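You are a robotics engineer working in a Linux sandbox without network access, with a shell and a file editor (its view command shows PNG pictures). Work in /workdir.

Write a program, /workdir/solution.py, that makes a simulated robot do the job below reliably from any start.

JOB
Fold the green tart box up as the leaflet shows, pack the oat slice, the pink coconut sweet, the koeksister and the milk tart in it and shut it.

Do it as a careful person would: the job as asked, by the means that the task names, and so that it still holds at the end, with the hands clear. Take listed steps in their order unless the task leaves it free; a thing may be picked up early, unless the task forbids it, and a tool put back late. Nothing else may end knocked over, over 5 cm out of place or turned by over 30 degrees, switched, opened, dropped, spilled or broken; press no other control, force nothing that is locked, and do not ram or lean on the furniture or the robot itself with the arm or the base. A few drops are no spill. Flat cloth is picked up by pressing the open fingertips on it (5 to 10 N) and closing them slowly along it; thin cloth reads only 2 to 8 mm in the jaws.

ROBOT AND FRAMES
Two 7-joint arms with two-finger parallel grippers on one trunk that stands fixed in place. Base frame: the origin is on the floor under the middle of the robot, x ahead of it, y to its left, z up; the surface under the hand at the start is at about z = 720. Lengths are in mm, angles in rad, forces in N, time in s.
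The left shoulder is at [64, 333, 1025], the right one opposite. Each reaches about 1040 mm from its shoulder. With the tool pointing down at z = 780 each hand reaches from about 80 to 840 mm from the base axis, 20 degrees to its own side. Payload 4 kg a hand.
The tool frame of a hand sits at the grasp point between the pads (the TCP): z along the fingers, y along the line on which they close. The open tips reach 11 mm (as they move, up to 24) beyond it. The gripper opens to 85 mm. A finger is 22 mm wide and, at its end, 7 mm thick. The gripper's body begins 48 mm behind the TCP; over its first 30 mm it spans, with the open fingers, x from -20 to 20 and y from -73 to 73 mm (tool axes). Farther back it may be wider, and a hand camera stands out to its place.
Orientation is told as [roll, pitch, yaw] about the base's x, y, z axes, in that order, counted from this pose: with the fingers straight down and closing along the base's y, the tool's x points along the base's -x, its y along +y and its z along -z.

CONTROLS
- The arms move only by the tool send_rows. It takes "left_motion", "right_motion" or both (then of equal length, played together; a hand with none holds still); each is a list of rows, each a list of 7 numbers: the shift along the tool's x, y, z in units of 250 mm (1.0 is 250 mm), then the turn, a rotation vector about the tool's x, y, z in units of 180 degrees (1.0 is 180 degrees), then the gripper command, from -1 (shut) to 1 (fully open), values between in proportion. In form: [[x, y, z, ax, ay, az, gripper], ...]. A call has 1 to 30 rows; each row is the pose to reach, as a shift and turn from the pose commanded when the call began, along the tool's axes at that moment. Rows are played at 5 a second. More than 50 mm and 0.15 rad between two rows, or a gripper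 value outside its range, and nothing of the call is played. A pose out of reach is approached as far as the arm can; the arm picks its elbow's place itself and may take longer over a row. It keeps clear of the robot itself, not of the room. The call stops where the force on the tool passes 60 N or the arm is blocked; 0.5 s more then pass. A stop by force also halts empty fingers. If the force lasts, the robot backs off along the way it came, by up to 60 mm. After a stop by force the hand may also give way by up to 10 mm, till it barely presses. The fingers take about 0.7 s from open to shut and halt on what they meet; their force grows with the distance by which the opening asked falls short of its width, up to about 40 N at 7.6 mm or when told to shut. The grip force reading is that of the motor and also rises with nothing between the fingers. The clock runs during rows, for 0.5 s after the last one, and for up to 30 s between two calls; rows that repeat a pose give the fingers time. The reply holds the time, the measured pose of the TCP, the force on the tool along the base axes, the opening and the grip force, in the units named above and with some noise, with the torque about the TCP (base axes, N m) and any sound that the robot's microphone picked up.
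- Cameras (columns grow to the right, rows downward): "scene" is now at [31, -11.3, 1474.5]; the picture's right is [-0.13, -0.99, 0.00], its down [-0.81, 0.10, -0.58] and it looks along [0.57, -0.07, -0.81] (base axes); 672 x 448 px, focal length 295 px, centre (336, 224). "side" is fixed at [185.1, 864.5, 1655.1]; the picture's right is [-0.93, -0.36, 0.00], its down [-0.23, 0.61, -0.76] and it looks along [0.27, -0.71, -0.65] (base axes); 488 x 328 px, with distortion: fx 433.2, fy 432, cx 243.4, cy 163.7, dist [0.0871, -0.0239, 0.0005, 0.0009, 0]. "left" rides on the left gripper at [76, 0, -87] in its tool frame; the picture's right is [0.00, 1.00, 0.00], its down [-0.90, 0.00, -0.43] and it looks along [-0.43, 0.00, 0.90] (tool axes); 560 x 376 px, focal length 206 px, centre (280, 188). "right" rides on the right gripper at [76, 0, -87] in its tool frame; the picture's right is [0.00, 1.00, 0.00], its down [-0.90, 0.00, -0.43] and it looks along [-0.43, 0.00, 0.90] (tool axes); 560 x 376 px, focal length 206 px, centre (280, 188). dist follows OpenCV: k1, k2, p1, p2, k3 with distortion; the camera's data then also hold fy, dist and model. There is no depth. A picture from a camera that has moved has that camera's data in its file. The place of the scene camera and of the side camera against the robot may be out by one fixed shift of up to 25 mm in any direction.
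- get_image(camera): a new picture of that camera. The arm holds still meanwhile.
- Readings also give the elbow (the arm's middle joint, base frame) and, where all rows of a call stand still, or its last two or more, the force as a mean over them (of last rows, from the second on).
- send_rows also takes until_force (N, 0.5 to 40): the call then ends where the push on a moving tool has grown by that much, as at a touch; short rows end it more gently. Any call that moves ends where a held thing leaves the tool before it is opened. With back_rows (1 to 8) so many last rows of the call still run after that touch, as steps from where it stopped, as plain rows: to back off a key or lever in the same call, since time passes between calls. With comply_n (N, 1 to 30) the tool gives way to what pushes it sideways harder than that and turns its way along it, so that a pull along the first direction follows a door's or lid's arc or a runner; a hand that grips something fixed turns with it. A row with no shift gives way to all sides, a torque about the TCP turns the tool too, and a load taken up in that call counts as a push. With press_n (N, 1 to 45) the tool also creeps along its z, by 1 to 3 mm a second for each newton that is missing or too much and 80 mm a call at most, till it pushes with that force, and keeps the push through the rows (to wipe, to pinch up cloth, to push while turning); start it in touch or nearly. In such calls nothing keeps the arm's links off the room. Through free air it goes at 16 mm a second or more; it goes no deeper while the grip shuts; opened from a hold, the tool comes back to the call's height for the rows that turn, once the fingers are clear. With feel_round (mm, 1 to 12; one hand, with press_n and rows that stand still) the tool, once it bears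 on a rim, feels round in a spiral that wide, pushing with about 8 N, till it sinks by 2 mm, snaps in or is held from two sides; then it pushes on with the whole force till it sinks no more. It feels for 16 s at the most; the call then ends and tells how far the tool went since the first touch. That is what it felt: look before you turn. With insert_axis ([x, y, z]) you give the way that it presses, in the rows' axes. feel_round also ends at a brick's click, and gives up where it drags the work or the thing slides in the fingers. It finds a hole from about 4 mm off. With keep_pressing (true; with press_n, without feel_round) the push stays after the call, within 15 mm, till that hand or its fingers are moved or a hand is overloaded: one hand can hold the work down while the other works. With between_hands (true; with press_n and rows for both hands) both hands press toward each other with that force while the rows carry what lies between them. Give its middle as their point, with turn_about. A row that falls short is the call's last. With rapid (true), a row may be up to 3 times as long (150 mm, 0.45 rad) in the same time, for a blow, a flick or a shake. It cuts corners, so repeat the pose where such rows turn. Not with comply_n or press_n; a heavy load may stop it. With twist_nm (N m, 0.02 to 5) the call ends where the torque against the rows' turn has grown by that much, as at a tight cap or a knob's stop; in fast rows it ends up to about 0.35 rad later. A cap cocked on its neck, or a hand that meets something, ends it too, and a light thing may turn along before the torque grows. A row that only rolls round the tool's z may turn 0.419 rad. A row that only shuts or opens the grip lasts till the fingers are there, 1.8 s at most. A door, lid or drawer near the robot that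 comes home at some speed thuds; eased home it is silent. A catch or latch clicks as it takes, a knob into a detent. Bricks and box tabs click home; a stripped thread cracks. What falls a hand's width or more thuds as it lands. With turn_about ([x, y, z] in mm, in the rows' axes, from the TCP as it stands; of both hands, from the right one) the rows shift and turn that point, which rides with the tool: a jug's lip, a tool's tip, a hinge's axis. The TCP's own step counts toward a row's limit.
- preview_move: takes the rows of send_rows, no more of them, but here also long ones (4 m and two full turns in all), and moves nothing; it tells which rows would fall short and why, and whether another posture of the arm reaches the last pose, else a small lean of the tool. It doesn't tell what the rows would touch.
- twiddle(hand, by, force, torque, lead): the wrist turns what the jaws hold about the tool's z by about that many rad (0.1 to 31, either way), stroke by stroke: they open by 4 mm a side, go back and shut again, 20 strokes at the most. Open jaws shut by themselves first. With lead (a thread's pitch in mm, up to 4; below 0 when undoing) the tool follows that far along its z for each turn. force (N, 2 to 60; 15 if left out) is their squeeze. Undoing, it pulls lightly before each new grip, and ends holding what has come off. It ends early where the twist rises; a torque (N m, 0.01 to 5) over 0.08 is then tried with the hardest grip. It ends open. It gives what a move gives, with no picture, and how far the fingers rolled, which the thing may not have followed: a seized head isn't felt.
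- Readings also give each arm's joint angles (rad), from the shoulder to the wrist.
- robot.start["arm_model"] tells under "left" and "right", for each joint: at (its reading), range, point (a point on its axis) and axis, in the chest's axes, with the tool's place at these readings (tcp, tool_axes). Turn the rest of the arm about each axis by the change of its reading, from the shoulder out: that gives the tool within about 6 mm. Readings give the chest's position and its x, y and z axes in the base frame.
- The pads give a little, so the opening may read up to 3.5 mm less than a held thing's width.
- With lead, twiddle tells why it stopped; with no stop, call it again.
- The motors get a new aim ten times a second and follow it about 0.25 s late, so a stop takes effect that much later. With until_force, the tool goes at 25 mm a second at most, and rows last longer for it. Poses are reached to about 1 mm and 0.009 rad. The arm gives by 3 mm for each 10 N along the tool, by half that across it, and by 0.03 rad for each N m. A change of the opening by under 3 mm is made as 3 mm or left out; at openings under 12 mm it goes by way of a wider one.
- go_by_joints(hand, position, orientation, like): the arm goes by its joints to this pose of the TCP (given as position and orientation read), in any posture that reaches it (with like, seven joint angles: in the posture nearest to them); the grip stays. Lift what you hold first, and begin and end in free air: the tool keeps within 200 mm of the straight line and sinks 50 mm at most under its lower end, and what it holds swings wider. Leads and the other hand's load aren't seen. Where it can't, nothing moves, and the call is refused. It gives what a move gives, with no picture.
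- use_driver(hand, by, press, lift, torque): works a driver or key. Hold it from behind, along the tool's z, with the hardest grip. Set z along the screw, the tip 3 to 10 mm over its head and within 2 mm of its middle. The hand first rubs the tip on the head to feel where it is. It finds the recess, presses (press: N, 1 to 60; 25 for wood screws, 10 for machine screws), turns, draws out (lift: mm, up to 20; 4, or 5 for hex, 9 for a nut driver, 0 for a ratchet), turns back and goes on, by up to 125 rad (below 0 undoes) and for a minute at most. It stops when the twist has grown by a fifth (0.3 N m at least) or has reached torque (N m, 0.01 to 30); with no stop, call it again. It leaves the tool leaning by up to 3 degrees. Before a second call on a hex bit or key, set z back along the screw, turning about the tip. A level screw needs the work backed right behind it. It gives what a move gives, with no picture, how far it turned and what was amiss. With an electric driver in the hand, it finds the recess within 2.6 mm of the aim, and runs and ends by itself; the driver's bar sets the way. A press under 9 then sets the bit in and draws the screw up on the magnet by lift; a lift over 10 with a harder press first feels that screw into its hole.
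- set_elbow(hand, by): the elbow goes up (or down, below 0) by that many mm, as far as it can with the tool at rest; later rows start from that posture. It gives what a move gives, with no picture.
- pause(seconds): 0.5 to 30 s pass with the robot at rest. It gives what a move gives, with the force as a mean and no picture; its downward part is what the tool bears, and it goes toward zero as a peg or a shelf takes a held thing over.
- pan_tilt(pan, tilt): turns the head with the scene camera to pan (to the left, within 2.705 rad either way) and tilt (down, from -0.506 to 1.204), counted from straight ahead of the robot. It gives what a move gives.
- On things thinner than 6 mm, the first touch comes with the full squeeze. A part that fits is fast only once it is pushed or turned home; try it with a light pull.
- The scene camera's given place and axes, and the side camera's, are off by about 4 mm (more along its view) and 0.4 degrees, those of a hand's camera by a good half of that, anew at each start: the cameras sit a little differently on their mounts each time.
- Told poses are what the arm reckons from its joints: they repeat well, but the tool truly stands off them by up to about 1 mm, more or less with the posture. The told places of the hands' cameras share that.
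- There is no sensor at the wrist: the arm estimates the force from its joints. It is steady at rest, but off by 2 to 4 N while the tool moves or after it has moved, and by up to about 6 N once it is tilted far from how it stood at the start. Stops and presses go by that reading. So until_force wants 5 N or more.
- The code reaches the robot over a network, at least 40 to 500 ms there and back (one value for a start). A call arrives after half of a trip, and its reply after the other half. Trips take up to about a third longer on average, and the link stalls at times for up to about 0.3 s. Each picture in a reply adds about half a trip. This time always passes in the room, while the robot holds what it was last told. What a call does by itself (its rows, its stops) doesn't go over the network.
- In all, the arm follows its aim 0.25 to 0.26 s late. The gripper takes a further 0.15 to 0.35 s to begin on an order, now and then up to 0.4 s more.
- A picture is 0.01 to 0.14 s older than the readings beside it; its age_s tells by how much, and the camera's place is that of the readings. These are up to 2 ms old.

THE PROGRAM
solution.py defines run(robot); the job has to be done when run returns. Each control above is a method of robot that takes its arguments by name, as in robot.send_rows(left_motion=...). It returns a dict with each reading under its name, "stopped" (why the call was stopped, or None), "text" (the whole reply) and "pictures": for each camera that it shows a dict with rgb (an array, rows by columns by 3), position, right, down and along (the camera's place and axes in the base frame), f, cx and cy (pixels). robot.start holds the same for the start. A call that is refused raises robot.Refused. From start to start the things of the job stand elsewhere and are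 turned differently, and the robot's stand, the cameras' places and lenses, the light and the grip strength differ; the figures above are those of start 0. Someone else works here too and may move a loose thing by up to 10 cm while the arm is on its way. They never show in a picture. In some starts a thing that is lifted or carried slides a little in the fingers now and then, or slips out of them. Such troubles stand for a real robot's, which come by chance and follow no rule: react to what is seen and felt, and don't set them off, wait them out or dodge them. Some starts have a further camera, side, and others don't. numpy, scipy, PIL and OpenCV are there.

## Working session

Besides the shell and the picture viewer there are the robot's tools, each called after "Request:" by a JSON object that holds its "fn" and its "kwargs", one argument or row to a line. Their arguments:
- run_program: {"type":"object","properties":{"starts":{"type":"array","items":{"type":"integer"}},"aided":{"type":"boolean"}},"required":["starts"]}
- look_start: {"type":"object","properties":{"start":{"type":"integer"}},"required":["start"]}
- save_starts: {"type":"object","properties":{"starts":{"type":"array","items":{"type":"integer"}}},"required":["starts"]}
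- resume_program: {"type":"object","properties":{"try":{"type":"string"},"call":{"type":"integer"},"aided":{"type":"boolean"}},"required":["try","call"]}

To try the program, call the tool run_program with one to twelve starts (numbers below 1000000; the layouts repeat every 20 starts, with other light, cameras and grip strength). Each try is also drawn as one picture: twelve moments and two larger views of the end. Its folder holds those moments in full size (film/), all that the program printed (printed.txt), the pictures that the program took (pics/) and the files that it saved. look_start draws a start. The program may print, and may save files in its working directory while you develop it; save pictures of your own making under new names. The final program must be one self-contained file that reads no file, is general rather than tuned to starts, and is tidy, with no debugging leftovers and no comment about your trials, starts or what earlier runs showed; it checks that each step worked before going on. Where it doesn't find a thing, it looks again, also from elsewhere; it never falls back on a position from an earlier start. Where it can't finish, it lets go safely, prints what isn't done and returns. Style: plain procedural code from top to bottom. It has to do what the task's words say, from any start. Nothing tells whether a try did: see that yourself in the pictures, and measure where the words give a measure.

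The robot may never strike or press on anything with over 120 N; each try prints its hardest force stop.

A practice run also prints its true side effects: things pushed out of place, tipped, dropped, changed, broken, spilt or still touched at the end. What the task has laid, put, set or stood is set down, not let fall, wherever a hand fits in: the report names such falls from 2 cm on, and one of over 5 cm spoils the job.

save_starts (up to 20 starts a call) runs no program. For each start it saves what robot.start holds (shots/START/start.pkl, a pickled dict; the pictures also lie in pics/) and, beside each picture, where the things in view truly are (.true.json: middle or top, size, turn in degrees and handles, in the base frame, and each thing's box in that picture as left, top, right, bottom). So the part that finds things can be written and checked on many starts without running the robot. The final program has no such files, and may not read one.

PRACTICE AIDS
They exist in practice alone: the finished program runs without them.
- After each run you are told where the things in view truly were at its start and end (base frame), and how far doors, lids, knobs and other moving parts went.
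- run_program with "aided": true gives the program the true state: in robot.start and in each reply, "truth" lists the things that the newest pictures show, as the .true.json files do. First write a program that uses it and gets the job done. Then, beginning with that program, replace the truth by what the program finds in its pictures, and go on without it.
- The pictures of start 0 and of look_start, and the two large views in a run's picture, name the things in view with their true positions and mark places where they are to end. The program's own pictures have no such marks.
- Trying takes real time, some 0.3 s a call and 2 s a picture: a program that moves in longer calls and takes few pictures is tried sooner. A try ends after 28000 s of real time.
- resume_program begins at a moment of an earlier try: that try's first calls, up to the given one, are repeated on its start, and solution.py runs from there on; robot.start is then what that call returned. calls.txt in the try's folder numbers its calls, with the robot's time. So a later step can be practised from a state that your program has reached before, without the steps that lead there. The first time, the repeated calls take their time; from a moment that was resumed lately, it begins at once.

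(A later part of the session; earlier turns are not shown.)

```bash
cd /workdir && ls && wc -l src/*.py && cat src/motion.py && cat mk.sh && cat src/dev.py
```

```text
__pycache__
body.py
body_a.py
body_lid.py
body_seat.py
body_wing.py
fold.py
fold_027.py
lib.py
mk.sh
mont.py
more.py
old
pics
pm.py
rect.py
runs
shots
solution.py
src
src_061
start0
summ.py
t1.py
t2.py
t3.py
t4.py
t5.py
t6.py
v
vt.py
   82 src/dev.py
  153 src/lid.py
  161 src/motion.py
  228 src/pack.py
  345 src/stages.py
   64 src/sweets.py
  171 src/vision.py
 1204 total
import re
from collections import defaultdict, namedtuple

import cv2
import numpy as np
from scipy.optimize import least_squares
from scipy.spatial.transform import Rotation

HANDS = ('left', 'right')
SHOULDER = {'left': np.array([64.0, 333.0]), 'right': np.array([64.0, -333.0])}
DOWNWARD = np.diag([-1.0, 1.0, -1.0])      # tool axes with the fingers straight down
U, V, UP = np.eye(3)

Pose = namedtuple('Pose', 'place axes gap')

now = {}        # the newest readings
aim = {}        # the pose last commanded to each hand
heard = []      # the sounds picked up so far
box = defaultdict(float, z=720.0)       # its place, its crease angles and the cameras' mounting errors


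class Trouble(Exception):
    """A step did not go as planned."""


def vec(*numbers):
    return np.array(numbers, float)


def sin(degrees):
    return np.sin(np.radians(degrees))


def cos(degrees):
    return np.cos(np.radians(degrees))


def turn(axis, degrees):
    return Rotation.from_rotvec(axis / np.linalg.norm(axis) * np.radians(degrees)).as_matrix()


def tool(yaw, lean=0, toward=U):
    """Tool axes: pointing down, turned by yaw, then the wrist leaned toward a direction."""
    return turn(np.cross(UP, toward), lean) @ turn(UP, yaw) @ DOWNWARD


def yaw_of(axes):
    """The tool's yaw, within the range that the wrists can turn through."""
    return (np.degrees(np.arctan2(-axes[0, 1] - axes[1, 0], axes[1, 1] - axes[0, 0])) + 30) % 360 - 30


def reach(gap):
    """How far the finger ends stand beyond the TCP at this opening."""
    return 24 - 57.5 * (1 - np.sqrt(1 - ((gap / 2 - 5.6) / 57.5) ** 2))


def in_room(points):
    """Points of the box frame in the base frame. From the floor's middle, U runs along the front wall and V backward."""
    return vec(box['x'], box['y'], box['z']) + points @ turn(UP, box['yaw']).T


def in_box(points):
    return (points - vec(box['x'], box['y'], box['z'])) @ turn(UP, box['yaw'])


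def at(point, axes, gap, x=0, y=0):
    """The pose that puts the finger ends, offset by x and y, on a point of the box frame."""
    return Pose(in_room(point - axes @ vec(x, y, reach(gap))), turn(UP, box['yaw']) @ axes, gap)


def measured(hand):
    axes = Rotation.from_euler('xyz', now[hand + '_orientation']).as_matrix() @ DOWNWARD
    return Pose(vec(*now[hand + '_position']), axes, aim[hand].gap)


def shifted(pose, by):
    return pose._replace(place=pose.place + by)


def note(reply):
    now.update(reply)
    for sounds in re.findall(r'heard: (.*)', reply['text']):
        heard.extend(sounds.split(', '))
    return reply


def between(a, b, share):
    spin = Rotation.from_matrix(a.axes.T @ b.axes).as_rotvec()
    return Pose(a.place + (b.place - a.place) * share,
                a.axes @ Rotation.from_rotvec(spin * share).as_matrix(),
                a.gap + (b.gap - a.gap) * share)


def bridge(start, goal, step):
    """Even steps that take the hands together from their start poses to their goals."""
    count = 1
    for hand in HANDS:
        spin = Rotation.from_matrix(start[hand].axes.T @ goal[hand].axes).magnitude()
        way = np.linalg.norm(goal[hand].place - start[hand].place)
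        count = max(count, int(np.ceil(max(way / step, spin / 0.14))))
    return [{hand: between(start[hand], goal[hand], (k + 1) / count) for hand in HANDS} for k in range(count)]


def row_for(start, pose):
    spin = Rotation.from_matrix(start.axes.T @ pose.axes).as_rotvec()
    numbers = [*start.axes.T @ (pose.place - start.place) / 250, *spin / np.pi, np.clip(pose.gap / 42.5 - 1, -1, 1)]
    return [float(number) for number in numbers]


def move(robot, step=40, **paths):
    """Take one hand or both through their lists of poses, at most step mm a row."""
    rows, last = [], dict(aim)
    for k in range(max(map(len, paths.values()))):
        goal = {hand: paths[hand][k] if k < len(paths.get(hand, ())) else last[hand] for hand in HANDS}
        rows += bridge(last, goal, step)
        last = goal
    moving, setbacks = list(paths), 0
    while rows:
        batch = rows[:30]
        reply = note(robot.send_rows(**{hand + '_motion': [row_for(aim[hand], row[hand]) for row in batch]
                                        for hand in moving}))
        stop = reply['stopped']
        short = re.search(r'(left|right) hand out of reach.*?row (\d+).*?short by ([\d.]+) mm', reply['text'])
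        if not stop and not short:
            aim.update(batch[-1])
            rows = rows[30:]
            continue
        row = re.search(r'row (\d+)', reply['text'])
        done = min(int(row[1]), len(batch)) if row else len(batch)
        aim.update(batch[done - 1])
        for hand in HANDS if stop else [short[1]]:
            aim[hand] = measured(hand)
        setbacks += 1
        harmless = 'left the tool' in stop if stop else float(short[3]) < 12
        if not harmless or setbacks > 12:
            raise Trouble(stop or 'a pose is out of reach')
        rows = rows[done - 1 if stop else done:]
        if rows:
            rows[:1] = bridge(aim, rows[0], 25)
        moving = HANDS


def go(robot, hand, poses, step=40):
    move(robot, step, **{hand: poses})


def feel_way(robot, hand, goal, step):
    """Go straight to the goal, unless the hand meets something or loses what it holds. Gives the way left."""
    rows = [row_for(aim[hand], row[hand]) for row in bridge(aim, aim | {hand: goal}, step)]
    stopped = note(robot.send_rows(**{hand + '_motion': rows}, until_force=6))['stopped']
    aim[hand] = measured(hand) if stopped else goal
    return np.linalg.norm(aim[hand].place - goal.place)


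def set_gap(robot, hand, gap):
    go(robot, hand, [aim[hand]._replace(gap=gap)] * 5)
    return now[hand + '_gripper_width']


def wait(robot, seconds):
    note(robot.pause(seconds=seconds))
# usage: sh mk.sh [RUN MARK]  -> solution.py (dev build); with RUN MARK embeds that saved state for a resume
cat $(for f in motion vision sweets stages lid pack; do [ -f src/$f.py ] && echo src/$f.py; done) src/dev.py body.py > solution.py
if [ -n "$2" ]; then python3 - "$1" "$2" >> solution.py <<'PY'
import sys, pickle, glob, numpy as np
run = sorted(glob.glob(f'runs/{sys.argv[1]}*'))[-1]
s = pickle.load(open(f'{run}/mark_{sys.argv[2]}.pkl', 'rb'))
def plain(x):
    if isinstance(x, dict): return {k: plain(v) for k, v in x.items()}
    if isinstance(x, (list, tuple, np.ndarray)): return [plain(v) for v in x]
    return x.item() if isinstance(x, np.generic) else x
print('STATE =', repr(plain(s))); print(run, 'call', s['calls'], file=sys.stderr)
PY
fi
python3 -m py_compile solution.py


# ---------------------------------------------------------------- dev only
import pickle
np.set_printoptions(suppress=True, precision=1, linewidth=200)
KEYS = []
_note = note
CALLS = [0]
def note(reply):
    CALLS[0] += 1
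    if CALLS[0] > 1500: raise SystemExit('watchdog')
    ex = [l for l in reply['text'].split('\n') if not l.startswith(('t:', 'left_', 'right_', 'chest', 'head', 'left joints', 'right joints')) and 'as much as was asked' not in l and 'so far' not in l and not l.endswith('can: row 1')]
    if 'pictures' in reply and reply['pictures']: ex = []
    if ex: print(f"  ! #{CALLS[0]}", ' / '.join(ex).replace('; the commanded pose is now the measured one', '').replace('out of reach, approached as far as the arm can', 'OOR')[:160])
    if reply.get('right_elbow', (0, 0))[1] < -385: print('  ELBOW', CALLS[0], reply['right_elbow'])
    return _note(reply)
def truth(name):
    for o in now.get('truth', []):
        if o['name'] == name: return o
ABBR = {'near side': 'ls', 'far side': 'rs', 'near front ear': 'lfe', 'near back ear': 'lbe', 'far front ear': 'rfe', 'far back ear': 'rbe', 'front': 'fw', 'ridge': 'wt', 'inner': 'iw', 'back': 'bw', 'lid': 'l', 'near wing': 'llw', 'far wing': 'rlw', 'flap': 'lf'}
def tangles():
    return {''.join(w[0] for w in o['name'].split()[3:]): o['now'] for o in now.get('truth', []) if 'now' in o and 'tart box' in o['name']}
def ang(keys=None):
    return ' '.join(f'{k}={v:.0f}' for k, v in sorted(tangles().items()) if (k in keys if keys else abs(v) > 1.5))
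QUIET = [False]
def st(tag='', hands=HANDS):
    if QUIET[0]: return
    s = tag
    for h in hands:
        m = measured(h); t = turn(UP, -box['yaw']) @ (m.place + m.axes[:, 2]*reach(m.gap) - vec(box['x'], box['y'], box['z']))
        if t[2] > 170 and abs(m.gap - 85) < 1: continue
        s += f" | {h[0]} " + ','.join(f'{x:.0f}' for x in t) + ' F' + ','.join(f'{x:.0f}' for x in now[h+'_contact_force']) + (f" w{now[h+'_gripper_width']}" if now[h+'_gripper_width'] > 0.5 else '')
    print(f"#{CALLS[0]}", s, ang(KEYS))
def look(robot, camera):
    rep = note(robot.get_image(camera=camera)); pic = rep['pictures'][camera]
    pickle.dump(dict(pic, truth=rep.get('truth'), box=dict(box)), open(f'p{CALLS[0]:03d}_{camera}.pkl', 'wb'))
    return prepare(pic, camera)
def snap(robot, cam, name):
    pic = look(robot, cam); cv2.imwrite(name + '.png', pic['rgb'][:, :, ::-1]); return pic
def report(names=()):
    o = truth('green tart box'); t = tangles()
    print(f"#{CALLS[0]} seen n{AGREE[0]} {box['x']:.1f},{box['y']:.1f},{box['yaw']:.1f}", f"({o['centre'][0]:.0f},{o['centre'][1]:.0f},{o['yaw']:.0f})" if o else '', *(f"{ABBR[n]} {box[n]:.0f}({t.get(ABBR[n], float('nan')):.0f})" for n in names))
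_inspect = inspect
def inspect(robot, creases={}):
    r = _inspect(robot, creases)
    if creases or not QUIET[0]: report(creases)
    return r
def seen(tag, sweet, s, rival):
    o = truth(sweet.name)
    if s.score < 0.45 and not o: return
    print(f'#{CALLS[0]} {tag} {sweet.name[:4]} {s.score:.2f}/{rival:.2f} {s.place} y{s.yaw:.0f} p{s.pitch}', f"true {in_box(vec(*o['centre'])) - (0, 0, o['size'][2] / 2)} t{o['tilt']}" if o else '')
def mark(name, step=None):
    pickle.dump(dict(**({'step': step} if step else {}), calls=CALLS[0], aim={h: tuple(aim[h]) for h in HANDS}, box=dict(box), heard=list(heard), now={k: v for k, v in now.items() if k not in ('pictures', 'truth')}), open(f'mark_{name}.pkl', 'wb'))
    print(f'== {name} #{CALLS[0]} t{now["t"]:.0f}')
def restore(robot, state):
    now.update(state['now']); now.update(robot.start); CALLS[0] = state['calls']; box.update(state['box']); heard[:] = state['heard']
    for h in HANDS: aim[h] = Pose(np.array(state['aim'][h][0]), np.array(state['aim'][h][1]), state['aim'][h][2])
import io, sys
LOG = io.StringIO(); SHOW = ('TROUBLE', 'SUM', 'Setback', 'Not done', 'The ')
_run, _attempt, _fit, STEP = run, attempt, fit, [0]
def fit(*a, **k):
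    n = _fit(*a, **k); AGREE[0] = n; return n
AGREE = [0]
def attempt(robot, step, arguments):
    STEP[0] += 1
    if STEP[0] == 1:
        CALLS[0] = 0
        if 'STATE' in globals(): restore(robot, STATE); FIRST[0] = STATE.get('step', globals().get('FROM'))
    if STEP[0] <= FIRST[0]: return True
    KEYS[:] = {'fold_front': 'fw wt iw ls rs', 'fold_lid': 'bw l llw rlw lf', 'shut_lid': 'bw l llw rlw lf ls rs'}.get(step.__name__, 'none').split()
    r = _attempt(robot, step, arguments); mark(f's{STEP[0]}', STEP[0]); return r
FIRST = [0]
def run(robot):
    OUT = sys.stdout; sys.stdout = LOG
    try:
        if 'body' in globals(): restore(robot, STATE); body(robot)
        else: _run(robot)
    except Trouble as e:
        print('TROUBLE', e); st('at trouble')
    finally:
        sys.stdout = OUT; open('log.txt', 'w').write(LOG.getvalue())
        print(*[l[:150] for l in LOG.getvalue().split('\n') if any(k in l[:10] for k in SHOW) or 'body' in globals()][:60], sep='\n')
```

```bash
cd /workdir && cat src/stages.py
```

```text
# ---------------------------------------------------------------- getting about, holding and looking

PARKS = {'left': ((0, 270, 300), 270), 'right': ((0, -200, 180), 90)}       # out of the way, facing the box


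def above(pose, height):
    """The pose, raised if need be till the finger ends are that high over the table."""
    return shifted(pose, UP * max(0, box['z'] + height - (pose.place + 24 * pose.axes[:, 2])[2]))


def travel(robot, hand, pose, height=110):
    """Rise, cross over and come down to the pose; a wide turn is made with the fingers straight down."""
    start, end = above(aim[hand], height), above(pose, height)
    yaws = yaw_of(start.axes), yaw_of(end.axes)
    turns = [between(start, end, share)._replace(axes=tool(np.interp(share, (0, 1), yaws)))
             for share in (1 / 3, 2 / 3) if abs(yaws[1] - yaws[0]) > 80]
    go(robot, hand, [start, *turns, end])
    if end.place[2] > pose.place[2]:
        go(robot, hand, [pose], 20)


def park(robot, hand):
    point, yaw = PARKS[hand]
    travel(robot, hand, at(point, tool(yaw), 85))
    note(robot.set_elbow(hand=hand, by=200))


def pad_at(point, axes, gap, side):
    """The pose that puts the end of one pad on the point: the pad that stands toward the given side."""
    return at(point, axes, gap, y=gap / 2 * np.sign(axes[:, 1] @ side))


def sunk(hand, touch, depth):
    """The aim that far below a touching pose at which the arm's own give pushes straight down."""
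    inward = SHOULDER[hand] - touch.place[:2]
    return shifted(touch, depth * vec(*0.38 * inward / np.linalg.norm(inward), -1))


def bear_down(robot, hand, touch, depth):
    """Push down from a touching pose, by about 1 N for each mm. Gives the push."""
    go(robot, hand, [touch, sunk(hand, touch, depth)], 4)
    return now[hand + '_contact_force'][2]


def ease_off(robot, hand):
    pose = measured(hand)
    go(robot, hand, [pose, shifted(pose, 12 * UP)], 5)


def inspect(robot, creases={}):
    """Measure the box's place, and each of the given creases within its range of angles."""
    def cover(change):
        return sum(overlap(picture, box | change) for picture in pictures)

    pictures = [look(robot, camera) for camera in ('scene', *HANDS)]
    for _ in range(12):
        for name, angles in creases.items():
            box.update(max(({name: angle} for angle in angles), key=cover))
        shift = max(({name: box[name] + size * unit} for name, unit in (('x', 4), ('y', 4), ('yaw', 1))
                     for size in (-8, -4, -2, 2, 4, 8)), key=cover)
        if cover(shift) < 1.03 * cover({}):
            break
        box.update(shift)
        st(f'SUM shifted {shift}')
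    if fit(pictures, dict(x=4, y=4, yaw=1.5) | dict.fromkeys(creases, 10)) < 40:
        raise Trouble('the outline of the box is unclear')


def hold_floor(robot, hand, u, v, axes, depth):
    """Press the box's floor down at this point; start anew if the box turns out to have moved."""
    for _ in range(3):
        touch = at((u, v, 4), axes, 0)
        travel(robot, hand, shifted(touch, 11 * UP))
        push = bear_down(robot, hand, touch, depth)
        inspect(robot)
        if push > 12 and np.linalg.norm(at((u, v, 4), axes, 0).place - touch.place) < 10:
            return
        ease_off(robot, hand)
    raise Trouble('the floor of the box is not under the fingers')


def survey(robot):
    """Find the flat blank, and set the cameras right on it."""
    move(robot, left=[at((500, 330, 220), tool(30), 85)], right=[at((560, -330, 220), tool(30), 85)])
    for hand in HANDS:
        note(robot.set_elbow(hand=hand, by=200))
    for pan, tilt in ((0, 0.95), (0.5, 0.95), (-0.5, 0.95), (0, 0.7)):
        note(robot.pan_tilt(pan=pan, tilt=tilt))
        scene = look(robot, 'scene')
        share, x, y, yaw = match_blank(scene)
        if share > 0.7:
            break
    else:
        raise Trouble('the flat box is not to be seen')
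    box.update(x=x, y=y, yaw=yaw)
    pictures = []
    for hand, views in (('left', ((0, 200, 30), (100, 120, 120), (220, 200, 210))),
                        ('right', ((-100, 200, 30), (60, 120, 120), (-20, 200, 210)))):
        for v, height, yaw in views:
            travel(robot, hand, at((0, v, height), tool(yaw), 85))
            pictures.append(look(robot, hand))
        park(robot, hand)
    place = dict(x=30, y=30, yaw=5)
    fit(pictures, place, (30, 16, 8))
    mounts = {name: spread for hand in HANDS for name, spread in zip(mount_names(hand), [0.6] * 3 + [0.05] * 3)}
    if fit(pictures, place | mounts, (8, 4, 2.5)) < 400:
        raise Trouble('the outline of the flat box is unclear')
    fit([scene], dict(zip(mount_names('scene'), [12] * 3 + [0.15] * 3)), (14, 6, 2.5))


# ---------------------------------------------------------------- leaflet steps 2 and 3: sides and ears

def bend_side(robot, hand, holder, su, v):
    """Lift a flat side by its edge, get the pad behind it and press it well over, against its spring."""
    out = su * U

    def pad(r, height, gap=85, lean=3.5):
        return pad_at(vec(0, v, height) + (92 + r) * out, tool(90, lean, out), gap, out)

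    def arc(angles):
        return [pad(40 * cos(a) + 1.5 * sin(a), 1.5 + 40 * sin(a) - 1.5 * cos(a), 30, 3.5 if su > 0 else 15)
                for a in angles]

    rest = aim[holder]
    braced = shifted(rest, turn(UP, box['yaw']) @ out * 5)
    travel(robot, hand, pad(58, 10))
    move(robot, 2.5, **{hand: [pad(58, -3.5), pad(51, -3.5), pad(38, -3)], holder: [rest, rest, braced]})
    go(robot, hand, [pad(51 * cos(a) - 13, 51 * sin(a) - a / 10) for a in (5, 15, 25, 35, 42)], 2)
    move(robot, 6, **{hand: [pad(38, 32), pad(56, 23), pad(56, 5)], holder: [rest]})
    go(robot, hand, [pad(47, 5), pad(42, 13), pad(31.6, 24.5), pad(21.4, 32.6)], 3)
    go(robot, hand, arc(np.linspace(85, 149, 12)), 5)
    wait(robot, 12)
    go(robot, hand, arc(np.linspace(149, 90, 5)) + [pad(30, 44, 30), pad(30, 76, 30)], 10)


def fold_side(robot, su):
    name = SIDES[su] + ' side'
    if su > 0:
        hand, holder, v = 'right', 'left', -50
        hold_floor(robot, holder, -40, -35, tool(0, 15, vec(-0.5, 1, 0)), 20)
    else:
        hand, holder, v = 'left', 'right', 0
        hold_floor(robot, holder, 45, -10, tool(180, 15, vec(0.5, -1, 0)), 23)
    for _ in range(3):
        bend_side(robot, hand, holder, su, v)
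        park(robot, hand)
        inspect(robot, {name: range(0, 100, 7)})
        if box[name] > 74:
            break
    else:
        raise Trouble(f'the {name} does not stand up')
    ease_off(robot, holder)
    park(robot, holder)


def bend_ear(robot, hand, su, sv, start):
    """Pinch an ear that stands at this angle and swing it well in."""
    def pinch(angle, gap=0, out=0, height=24):
        point = vec(su * (92 + out - 42 * sin(angle)), sv * (93 + 42 * cos(angle)), height)
        return at(point, tool(180 + su * sv * (angle - 90)), gap)

    travel(robot, hand, pinch(start, 50, 6))
    go(robot, hand, [pinch(start, 30, 3), pinch(start, 10), pinch(start), pinch(start)], 2)
    if now[hand + '_gripper_width'] < 1.5:
        set_gap(robot, hand, 50)
        return
    go(robot, hand, [pinch(angle) for angle in np.linspace(start, 150, 21)[1:]], 10)
    wait(robot, 4)
    go(robot, hand, [pinch(angle) for angle in np.linspace(150, 85, 10)] + [pinch(85, 10)] + [pinch(85, 20)] * 3
       + [pinch(85, 20, height=45), pinch(85, 20, height=85)], 15)


def fold_ears(robot, sv):
    hand, holder = HANDS[::sv]
    if sv > 0:
        hold_floor(robot, holder, 0, -55, tool(90, 20, -V), 18)
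    else:
        hold_floor(robot, holder, 0, 35, tool(270, 25, V), 20)
    ears = {su: f'{side} {ENDS[sv]} ear' for su, side in SIDES.items()}
    for _ in range(3):
        for su, name in ears.items():
            if box[name] < 68:
                bend_ear(robot, hand, su, sv, max(box[name], 0))
        park(robot, hand)
        inspect(robot, dict.fromkeys(ears.values(), (0, 45, 85)))
        if min(box[name] for name in ears.values()) >= 68:
            break
    else:
        raise Trouble(f'the {ENDS[sv]} ears are not folded in')
    ease_off(robot, holder)
    park(robot, holder)


# ---------------------------------------------------------------- leaflet steps 4 and 5: the front wall

def front_pad(v, height, lean=3.5, gap=85):
    return pad_at((0, v, height), tool(0, lean, -V), gap, -V)


def lift_inner_wall(robot):
    """Lift the inner wall by its edge, so that it stays clear of the table."""
    def edge(angle, push, lean=3.5, up=0):
        return front_pad(-150.5 - 52.5 * cos(angle) + push, 52.5 * sin(angle) + up, lean)

    travel(robot, 'right', edge(0, -6, up=10))
    go(robot, 'right', [edge(0, -6, up=-3.5), edge(0, 0, up=-3.5), edge(0, 11, up=-3)], 2.5)
    go(robot, 'right', [edge(angle, 11, lean, -angle / 10)
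                        for angle, lean in ((5, 3.5), (15, 5), (25, 10), (35, 15), (45, 20), (58, 20))], 2)
    go(robot, 'right', [edge(58, 0, 20, -6), front_pad(-207, 30, 25)], 6)


def hold_back_ears(robot):
    """Press both back ears onto the floor: that holds the box down and pulls its sides upright."""
    def fingers(v, height):
        return at((0, v, height), tool(270, 8, V), 85)

    box.update({'near side': 91, 'far side': 91})
    travel(robot, 'left', fingers(97, 66))
    go(robot, 'left', [fingers(97, 47), fingers(76, 43)], 3)
    if bear_down(robot, 'left', fingers(76, 43), 19) < 10:
        raise Trouble('the back ears are not under the fingers')


def raise_front(robot):
    """Get the pad under the inner wall, stand the front wall up and tip the inner wall over."""
    def behind(front, inner, lean, gap=85, s=28):
        return front_pad(-96.5 - 54 * cos(front) - s * cos(front + inner) - 1.5 * sin(front + inner),
                         1.5 + 54 * sin(front) + s * sin(front + inner) - 1.5 * cos(front + inner), lean, gap)

    go(robot, 'right', [front_pad(-205, 14, 30), front_pad(-190, 4.5, 33)], 6)
    go(robot, 'right', [front_pad(-178, 12, 35), behind(0, 50, 35), behind(15, 50, 35), behind(30, 50, 35)], 3)
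    go(robot, 'right', [behind(45, 50, 35, 60), behind(60, 50, 30, 40), behind(75, 50, 25, 40),
                        behind(92, 50, 20, 40)], 4)
    wait(robot, 6)
    go(robot, 'right', [behind(70, 35, 25, 40), front_pad(-150, 70, 25, 40), front_pad(-175, 115, 25, 40)], 12)


def tip_inner_wall(robot):
    """Press on the inner wall's free edge, so that it buckles inward at its own crease."""
    def fingers(distance, bearing, lean):
        return at((0, -96.5 - distance * cos(bearing), 1.5 + distance * sin(bearing)), tool(90, lean, -V), 0)

    chain = np.cumsum([box[name] for name in ('front', 'ridge', 'inner')])
    out, up = vec(51, 7, 48.5) @ cos(chain), vec(51, 7, 48.5) @ sin(chain)
    distance, bearing = np.hypot(out, up), np.degrees(np.arctan2(up, out))
    travel(robot, 'right', fingers(distance + 14, bearing, 20))
    go(robot, 'right', [fingers(distance, bearing, 20), fingers(distance - 12, bearing + 5, 17),
                        fingers(76, 86, 8), fingers(58, 99, 0)], 2.5)
    wait(robot, 6)
    st('tipped')
    go(robot, 'right', [fingers(90, 84, 8), fingers(120, 80, 8)], 8)


def roll_front(robot):
    """Back the front wall with one finger and roll the inner wall down against it with the other."""
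    def jaws(outer, inner, aside=0):
        span, middle = vec(*inner) - outer, (vec(*inner) + outer) / 2
        axes = turn(V, -aside) @ tool(0, np.degrees(np.arctan2(span[1], span[0])), -V)
        return at((-35, *middle), axes, np.linalg.norm(span))

    travel(robot, 'right', jaws((-185, 85), (-144, 119)))
    go(robot, 'right', [jaws((-170, 44), (-129, 78))], 15)
    go(robot, 'right', [jaws((-145, 38), (-104, 72)), jaws((-120, 38), (-80, 69))], 6)
    go(robot, 'right', [jaws((-98.5, 38), (-68, 61)), jaws((-98.5, 32), (-64, 46), 6)], 2.5)
    go(robot, 'right', [jaws((-98.5, 23), (-66, 30), 12), jaws((-98.5, 18), (-75, 20), 12)]
       + [jaws((-98.5, 16), (-84, 16), 12)] * 5 + [jaws((-98.5, 16), (-90, 16), 12)] * 5, 1.5)
    st('rolled')


def release_front(robot):
    set_gap(robot, 'right', 30)
    go(robot, 'right', [shifted(aim['right'], -70 * aim['right'].axes[:, 2])], 15)


def press_hard(robot, hand, touch, force):
    """Push straight down from a touching pose, harder than a sunk aim can."""
    go(robot, hand, [touch], 4)
    way = touch.axes.T @ (sunk(hand, touch, 1).place - touch.place)
    rows = {hand + '_motion': [row_for(touch, touch)] * 30}
    note(robot.send_rows(**rows, press_n=force, insert_axis=[float(part) for part in way / np.linalg.norm(way)]))
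    aim.update({hand: measured(hand) for hand in HANDS})


def lock_front(robot):
    """Press the ridge of the rolled wall till its tabs click into the floor, then seat it with the jaws open."""
    grip, touch = aim['right'], at((45, -91, 57), tool(270, 15, V), 0)
    heard.clear()
    ease_off(robot, 'left')
    travel(robot, 'left', shifted(touch, 10 * UP), 90)
    st('over')
    mark('over')
    for force, gap in ((0, 8.5), (36, 11.5), (44, 8.5)):
        if force:
            press_hard(robot, 'left', touch, force)
            st(f'SUM hard {force}')
        grip = grip._replace(gap=gap)
        move(robot, 3, left=[touch, sunk('left', touch, 32)], right=[grip, sunk('right', grip, 9)])
        st('pressed')
        wait(robot, 6)
        st('waited')
        if 'click' in heard:
            go(robot, 'right', [measured('right')])
            set_gap(robot, 'right', 24)
            wait(robot, 2)
            st('seated')
            ease_off(robot, 'left')
            return
    ease_off(robot, 'left')
    hold_back_ears(robot)


def look_at_front(robot):
    park(robot, 'right')
    inspect(robot, {'front': range(0, 90, 8), 'inner': range(0, 100, 10)})


def fold_front(robot):
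    look_at_front(robot)
    if box['front'] < 35:
        hold_floor(robot, 'left', 0, 35, tool(270, 25, V), 20)
        lift_inner_wall(robot)
        ease_off(robot, 'left')
    hold_back_ears(robot)
    if box['front'] < 35:
        raise_front(robot)
        box.update(ridge=6, inner=18)
        look_at_front(robot)
        if box['front'] < 35:
            raise Trouble('the front wall does not stand up')
    if box['ridge'] < 30:
        tip_inner_wall(robot)
    box.update(ridge=35, inner=75)
    roll_front(robot)
    lock_front(robot)
    release_front(robot)
    ease_off(robot, 'left')
    for hand in HANDS:
        park(robot, hand)
    box.update(front=90, ridge=90, inner=90)
    inspect(robot, {'front': (50, 70, 90)})
    if box['front'] < 80:
        box.update(ridge=35, inner=75)
        raise Trouble('the front wall does not stay locked')
```

```bash
cd /workdir && cat src/lid.py src/pack.py
```

```text
# ---------------------------------------------------------------- leaflet steps 6 and 7: back wall, wings and flap

def lid_point(back, lid, s, off=0, u=0):
    """The point s along the lid and off its inner face, for these angles of the back wall and the lid."""
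    slope = back + lid
    return vec(u, 96.5 + 51.5 * cos(back) + s * cos(slope) - off * sin(slope),
               1.5 + 51.5 * sin(back) + s * sin(slope) + off * cos(slope))


def along_lid(slope):
    """Tool axes that point down a panel which rises at this slope toward the box's back."""
    return tool(180, 90 - slope, V)


def behind_lid(back, lid, s, slope, gap=0, off=0):
    """The pose that lays the back of the fingers against the lid's outer face."""
    return at(lid_point(back, lid, s, -1.5 - off), along_lid(slope), gap, y=gap / 2 + 7)


def look_at_lid(robot, most=30, **creases):
    """Measure the back wall, the lid, which is folded by that many degrees at most, and any further creases."""
    park(robot, 'left')
    inspect(robot, {'back': range(0, 70, 8), 'lid': range(0, most + 1, 6)} | creases)


def pinching():
    return 1.5 < now['left_gripper_width'] < 7


def grip_front(robot):
    pose = at((0, -93, 22), tool(0, 35, -U), 36)
    travel(robot, 'right', pose, 100)
    go(robot, 'right', [pose._replace(gap=gap) for gap in (20, 10, 6, 6, 6, 6, 6)])
    if not 6.5 < now['right_gripper_width'] < 14:
        raise Trouble('the front wall is not between the fingers')


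def raise_back(robot):
    """Lift the lid by the flap's edge, get a finger under it, pinch the flap and stand the back wall up by it."""
    def edge(lid, push, lean=3.5, deeper=0, up=0, gap=85):
        axes = tool(180, lean, V)
        return pad_at(lid_point(0, lid, 226 - push, -1.5) + up * UP + deeper * axes[:, 2], axes, gap, V)

    def pinch(back, lid, gap=0, s=200):
        return at(lid_point(back, lid, s), along_lid(back + lid), gap)

    travel(robot, 'left', edge(0, -7, up=10))
    go(robot, 'left', [edge(0, -7, up=-3.5), edge(0, 0, up=-3.5), edge(0, 9, up=-3)], 2.5)
    go(robot, 'left', [edge(lid, 9, up=-3) for lid in (2, 6, 12, 18, 24, 30, 36, 40)], 5)
    go(robot, 'left', [edge(40, -10, up=-3), edge(25, -25, 20), edge(3, -25, 40)], 10)
    go(robot, 'left', [edge(3, -5, 45), edge(3, 14, 45), edge(15, 0, 48, 22)], 5)
    go(robot, 'left', [edge(25, 0, 50, 24, gap=50), edge(38, 0, 52, 26, gap=20), pinch(0, 38, 10)]
       + [pinch(0, 38)] * 4, 8)
    st('pinched')
    if not pinching():
        raise Trouble('the flap is not between the fingers')
    go(robot, 'left', [pinch(back, 38 - 0.3 * back, s=200 + min(back / 10, 6)) for back in np.linspace(0, 92, 12)], 12)
    wait(robot, 10)
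    st('up')
    go(robot, 'left', [pinch(back, 12, s=204) for back in np.linspace(90, 40, 5)] + [pinch(40, 12, 60, 204)] * 5
       + [pinch(40, 12, 60, 260)], 20)


def bend_wing(robot, su):
    """Pinch a wing at its outer end and roll it nearly flat onto the lid, so that it springs back to square."""
    name, back, lid = SIDES[su] + ' wing', box['back'], box['lid']
    along = vec(0, cos(back + lid), sin(back + lid))

    def pinch(angle, gap=0, clear=0):
        tilt = 20 if su < 0 else np.interp(angle, (78, 100), (0, 35))
        out = su * cos(angle) * U + sin(angle) * np.cross(U, along)
        pivot = turn(np.cross(along, out), tilt)
        point = lid_point(back, lid, 156, u=su * 87) + 36.5 * out + pivot @ (2.5 * out - (7 - clear) * along)
        return at(point, pivot @ tool(180 - su * angle, 90 - back - lid, V), gap)

    start = box[name] if box[name] > 12 else 0
    go(robot, 'left', [pinch(start, 70, 100)])
    go(robot, 'left', [pinch(start, gap) for gap in (70, 50, 30, 10, 0, 0, 0)], 15)
    if not pinching():
        raise Trouble(f'the {name} is not between the fingers')
    go(robot, 'left', [pinch(angle) for angle in np.linspace(start, 158, 20)[1:]], 10)
    wait(robot, 8)
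    st('wing')
    go(robot, 'left', [pinch(angle) for angle in np.linspace(150, 100, 7)] + [pinch(100, 20)] * 4
       + [pinch(100, 20, 90)], 15)
    box['flap'] = -18
    look_at_lid(robot, **{name: range(0, 100, 13)})
    if box[name] < 82:
        raise Trouble(f'the {name} does not stay folded')


def bend_flap(robot):
    back, lid = box['back'], box['lid']

    def pinch(angle, gap=0, r=18):
        give = max(angle - 65, 0) / 47
        slope = back + lid + angle - 8 * give
        point = lid_point(back - 6 * give, lid - 2 * give, 183) + r * vec(0, cos(slope), sin(slope))
        return at(point, along_lid(slope), gap)

    go(robot, 'left', [pinch(0, 70, 100)])
    go(robot, 'left', [pinch(0, gap) for gap in (70, 50, 30, 10, 0, 0, 0)], 15)
    go(robot, 'left', [pinch(angle) for angle in np.linspace(0, 112, 14)[1:]], 12)
    wait(robot, 8)
    st('over')
    held = pinching()
    go(robot, 'left', [pinch(angle) for angle in np.linspace(112, 65, 8)[1:]] + [pinch(65, 40)] * 5
       + [pinch(65, 40, 70)], 12)
    go(robot, 'left', [shifted(aim['left'], 60 * V + 30 * UP)._replace(axes=tool(180))])
    if not held:
        raise Trouble('the flap has slipped out of the fingers')
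    box['flap'] = 65
    look_at_lid(robot)


def stand_lid(robot):
    """Push the back wall upright from behind for a while, so that the lid then stands steeply by itself."""
    back, lid = box['back'], box['lid']
    slope = back + lid - 28
    go(robot, 'left', [behind_lid(back, lid, 290, 70, off=10), behind_lid(back, lid, 240, slope + 10, off=30),
                       behind_lid(back, lid, 190, slope, off=22), behind_lid(back, lid, 75, slope, off=12)], 25)
    go(robot, 'left', [behind_lid(*(vec(back, lid, 75, slope) * (1 - k) + vec(93, 20, 83, 60) * k))
                       for k in np.linspace(0, 1, 10)], 6)
    go(robot, 'left', [behind_lid(93, 32, 86, 62)], 3)
    wait(robot, 10)
    st('stood')
    go(robot, 'left', [behind_lid(93 - 55 * k, 32 - 18 * k, 86, 62 - 42 * k) for k in np.linspace(0, 1, 6)]
       + [behind_lid(38, 14, 86, 20, off=15), behind_lid(38, 14, 240, 30, off=30)], 15)


def fold_lid(robot):
    look_at_lid(robot)
    grip_front(robot)
    inspect(robot)
    if box['back'] < 20:
        raise_back(robot)
        look_at_lid(robot)
        if box['back'] < 20:
            raise Trouble('the back wall does not rise')
    mark('back')
    for su, side in SIDES.items():
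        if box[side + ' wing'] < 82:
            bend_wing(robot, su)
    if box['flap'] < 50:
        bend_flap(robot)
    stand_lid(robot)
    release_front(robot)
    park(robot, 'right')
    look_at_lid(robot)
    if box['back'] + box['lid'] > 80:
        raise Trouble('the lid hangs over the box')


# ---------------------------------------------------------------- packing

NUDGE = 3.1         # the smallest change of the opening that the jaws follow
GRASP = 1           # height of the finger ends over a sweet's underside


def find_sweet(robot, sweet):
    """Search before the box, in it and farther round, each from two places. Gives the sighting and its neighbours."""
    flat = [(BOARD, 0), (0, 0)]
    leaning = [(1.5 + sweet.length / 2 * abs(sin(pitch)), pitch) for pitch in range(-66, 67, 12)]
    for u, v, yaw, stances in ((0, -300, 90, flat), (0, 20, 90, [(FLOOR, 0)] + leaning), (0, -130, 90, flat + leaning),
                               (0, -270, 130, flat + leaning), (-120, -280, 90, flat), (120, -280, 90, flat)):
        pictures = []
        for aside in (-55, 55):
            travel(robot, 'right', at(vec(u, v, 170) + aside * tool(yaw)[:, 1], tool(yaw), aim['right'].gap))
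            pictures.append(look(robot, 'right'))
        found = sight(pictures, sweet, (u, v), 140, stances)
        if found:
            level = BOARD if found.place[1] < -150 else FLOOR
            others = {other: sight(pictures, other, found.place, 90, [(level, 0)]) for other in SWEETS if other != sweet}
            return found, {other: sighting for other, sighting in others.items() if sighting}
    raise Trouble(f'the {sweet.name} is not to be seen')


def free_grasp(found, opening, neighbours):
    """The shift along and across the sweet that keeps the open fingers best clear of it and of its neighbours."""
    def merit(shift):
        corners = vec(*((x, side * (opening / 2 + y), 0) for x in (-11, 0, 11) for y in (0, 8) for side in (-1, 1)))
        corners = found.place + (corners + shift) @ lie(found.yaw, 0).T
        room = [5, 8 - abs(shift[1])]
        for other, sighting in neighbours.items():
            beyond = np.abs((corners - sighting.place) @ lie(sighting.yaw, 0))[:, :2] - vec(other.length, other.width) / 2
            room.append(beyond.max(1).min())
        return min(room) - 0.1 * abs(shift[0])

    return max((vec(along, across, 0) for along in (0, -6, 6, -12, 12) for across in (0, -2, 2, -4, 4, -6, 6)), key=merit)


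def pick_sweet(robot, sweet, grip):
    """Close in on the sweet, look again and shut the jaws on it gently. Tells whether it got that far."""
    def hand(height, gap, share=1.0):
        middle = found.place + lie(found.yaw, found.pitch) @ (shift * (1, share, 0) + 10 * UP)
        return at(middle + (height - 10) * upward, axes, gap)

    found, neighbours = find_sweet(robot, sweet)
    opening = sweet.grip + 6 * NUDGE
    shift = free_grasp(found, opening, neighbours)
    axes = lie(found.yaw, np.clip(found.pitch, -35, 35)) @ DOWNWARD
    upward = -axes[:, 2]
    travel(robot, 'right', hand(60, opening), 80)
    go(robot, 'right', [hand(32, opening)], 10)
    near = sight([look(robot, 'right')], sweet, found.place, 8, [(found.place[2], found.pitch)])
    if not near or np.linalg.norm(near.place - found.place) > 6 or abs(sin(near.yaw - found.yaw)) > 0.2:
        return False
    found = found._replace(place=near.place)
    go(robot, 'right', [hand(30, opening)])
    short = feel_way(robot, 'right', hand(GRASP, opening), 2)
    st(f'down {shift} {short:.1f}')
    if short > 3:
        return False
    go(robot, 'right', [hand(GRASP + short, grip + k * NUDGE, max(k - 2, 0) / 4) for k in (5, 4, 3, 2, 1, 0)
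                        for _ in range(4)])
    st('grip')
    go(robot, 'right', [hand(GRASP + 15, grip, 0)], 5)
    return found


def in_jaws(robot, sweet):
    """Where the sweet shows between the fingers, if it does."""
    pose = aim['right']
    ends = in_box(pose.place) - reach(pose.gap) * UP
    stances = [(ends[2] - GRASP - slide, pitch) for slide in (0, 6) for pitch in (0, -20, 20)]
    return sight([look(robot, 'right')], sweet, ends, 16, stances, 0.62)


def place_sweet(robot, sweet, clear):
    """Carry the sweet over its place, see how it sits in the jaws and set it down. Tells whether they kept it."""
    grip, spot = aim['right'].gap, vec(*sweet.spot, 0)
    go(robot, 'right', [above(aim['right'], clear), at(spot + clear * UP, tool(sweet.yaw), grip)], 25)
    held = in_jaws(robot, sweet)
    if not held:
        return False
    spot += (spot - held.place) * (1, 1, 0)
    go(robot, 'right', [at(spot + 62 * UP, tool(sweet.yaw), grip)], 8)
    for _ in range(6):
        short = feel_way(robot, 'right', at(spot + (FLOOR + GRASP) * UP, tool(sweet.yaw), grip), 3)
        if short < 9:
            st(f'set {short:.1f}')
            go(robot, 'right', [at(spot + (FLOOR + GRASP + short) * UP, tool(sweet.yaw), grip + 3 * NUDGE)] * 6)
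            go(robot, 'right', [above(aim['right'], 80)], 15)
            return True
        if not in_jaws(robot, sweet):
            go(robot, 'right', [above(aim['right'], 80)], 15)
            return False
    raise Trouble(f'the {sweet.name} does not go down into the box')


def pack_sweet(robot, sweet):
    grip = sweet.grip
    set_gap(robot, 'right', 85)
    try:
        for _ in range(4):
            found = pick_sweet(robot, sweet, grip)
            if not found:
                continue
            if not place_sweet(robot, sweet, 68 + 0.5 * max(abs(found.pitch) - 30, 0)):
                grip = max(grip - 0.7, sweet.grip - 1.4)
            if sight([look(robot, 'right')], sweet, sweet.spot, 6, [(FLOOR, 0)]):
                return
        raise Trouble(f'the {sweet.name} is not in its place')
    except Trouble:
        if aim['right'].gap <= sweet.grip:      # it may still be in the jaws, which must not open high up
            low = at((*sweet.spot, FLOOR + GRASP), tool(sweet.yaw), aim['right'].gap)
            travel(robot, 'right', above(low, 68), 68)
            feel_way(robot, 'right', low, 3)
        raise


# ---------------------------------------------------------------- leaflet step 8: shutting the lid

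def front_tip(v, height, lean):
    """The pose of the shut right fingers with their inner edge at this point of the box's middle plane."""
    return at((0, v, height), tool(90, lean, -V), 0, x=-11)


def lower_lid(robot):
    """Stand the back wall up and push the lid over till its wings are between the sides."""
    back, lid = box['back'], box['lid']
    slope = back + lid - 35
    travel(robot, 'right', front_tip(-115, 35, 30), 100)
    go(robot, 'right', [front_tip(-98.5, 35, 30)], 4)
    go(robot, 'left', [behind_lid(back, lid, 290, 70, off=30), behind_lid(back, lid, 170, slope, off=50),
                       behind_lid(back, lid, 40, slope, off=14)], 25)
    st('behind')
    go(robot, 'left', [behind_lid(back + (90 - back) * k, lid, 40, slope + (55 - slope) * k)
                       for k in np.linspace(0, 1, 8)], 4)
    st('upright')
    go(robot, 'left', [behind_lid(93, 25, 44, 58), behind_lid(93, 35, 47, 60)], 3)
    st('35')
    go(robot, 'left', [behind_lid(93, 45, 50, 62), behind_lid(93, 58, 52, 66)], 2)
    st('58')
    if np.linalg.norm(measured('left').place - aim['left'].place) > 6:
        go(robot, 'left', [behind_lid(93, 30, 44, 58), behind_lid(45, 20, 40, 30)], 6)
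        raise Trouble('the wings do not go in between the sides')


def tuck_flap(robot):
    """Hold the lid low, with one finger on it and one behind the back wall, and steer the flap in."""
    go(robot, 'left', [behind_lid(93, 58, 52, 66, gap) for gap in range(10, 70, 10)]
       + [behind_lid(92, 66, 52, 62, 60)] + [behind_lid(91, 72, 52, 60, gap) for gap in (60, 56, 52, 52, 52)], 2)
    st('backed')
    go(robot, 'right', [front_tip(-125, 45, 30), front_tip(-135, 95, 20), front_tip(-105, 94, 15)], 8)
    go(robot, 'right', [front_tip(-90, 90, 12), front_tip(-76, 84, 10)], 2)
    st('tucked')
    move(robot, 2, right=[front_tip(-79, 59, 10)], left=[behind_lid(91, 81, 52, 60, 50)])
    st('entered')
    go(robot, 'right', [front_tip(-100, 62, 10), front_tip(-105, 105, 10), front_tip(-55, 105, 0)], 6)
    st('caught')
    go(robot, 'right', [front_tip(-55, 75, 0), front_tip(-58, 55, 0)], 3)
    wait(robot, 10)
    st('down')
    move(robot, 10, right=[front_tip(-58, 62, 0), front_tip(-90, 130, 10)],
         left=[behind_lid(91, 81, 52, 60, 65), behind_lid(91, 30, 90, 70, 65, 50)])


def shut_lid(robot):
    park(robot, 'right')
    look_at_lid(robot, 60)
    lower_lid(robot)
    mark('lowered')
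    tuck_flap(robot)
    for hand in HANDS:
        park(robot, hand)
    wait(robot, 5)
    box.update(back=88, lid=92)
    inspect(robot, {'back': range(46, 95, 7), 'lid': range(50, 98, 7), 'flap': (20, 88)})
    if box['back'] < 78 or box['back'] + box['lid'] < 171:
        box['flap'] = 65
        raise Trouble('the lid does not stay shut')


# ---------------------------------------------------------------- the job

def let_go(robot):
    """Take the load off, open the jaws, and draw both hands back and away."""
    for hand in HANDS:
        aim[hand] = measured(hand)
    for hand in HANDS:
        try:
            set_gap(robot, hand, min(aim[hand].gap + 14, 85))
            go(robot, hand, [shifted(aim[hand], -80 * aim[hand].axes[:, 2])], 8)
            park(robot, hand)
        except (Trouble, robot.Refused) as trouble:
            print(f'The {hand} hand could not be parked: {trouble}.')


def attempt(robot, step, arguments):
    """Do a step, up to three times. Tells whether it worked."""
    for _ in range(3):
        try:
            step(robot, *arguments)
            return True
        except (Trouble, robot.Refused) as trouble:
            print(f'Setback: {trouble}.')
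            st('at trouble')
            let_go(robot)
    return False


def run(robot):
    steps = [('find the flat box', survey),
             *((f'fold up the {SIDES[su]} side', fold_side, su) for su in (1, -1)),
             *((f'fold in the {ENDS[sv]} ears', fold_ears, sv) for sv in (1, -1)),
             ('roll and lock the front wall', fold_front),
             ('fold the back wall, the wings and the flap', fold_lid),
             *((f'pack the {sweet.name}', pack_sweet, sweet) for sweet in SWEETS),
             ('shut the lid', shut_lid)]
    note(robot.start)
    for hand in HANDS:
        aim[hand] = Pose(None, None, min(now[hand + '_gripper_width'], 85))
        aim[hand] = measured(hand)
    for k, (_, step, *arguments) in enumerate(steps):
        if not attempt(robot, step, arguments):
            print('Not done:', '; '.join(name for name, *_ in steps[k:]) + '.')
            return
    print('The box is folded, packed and shut.')
```

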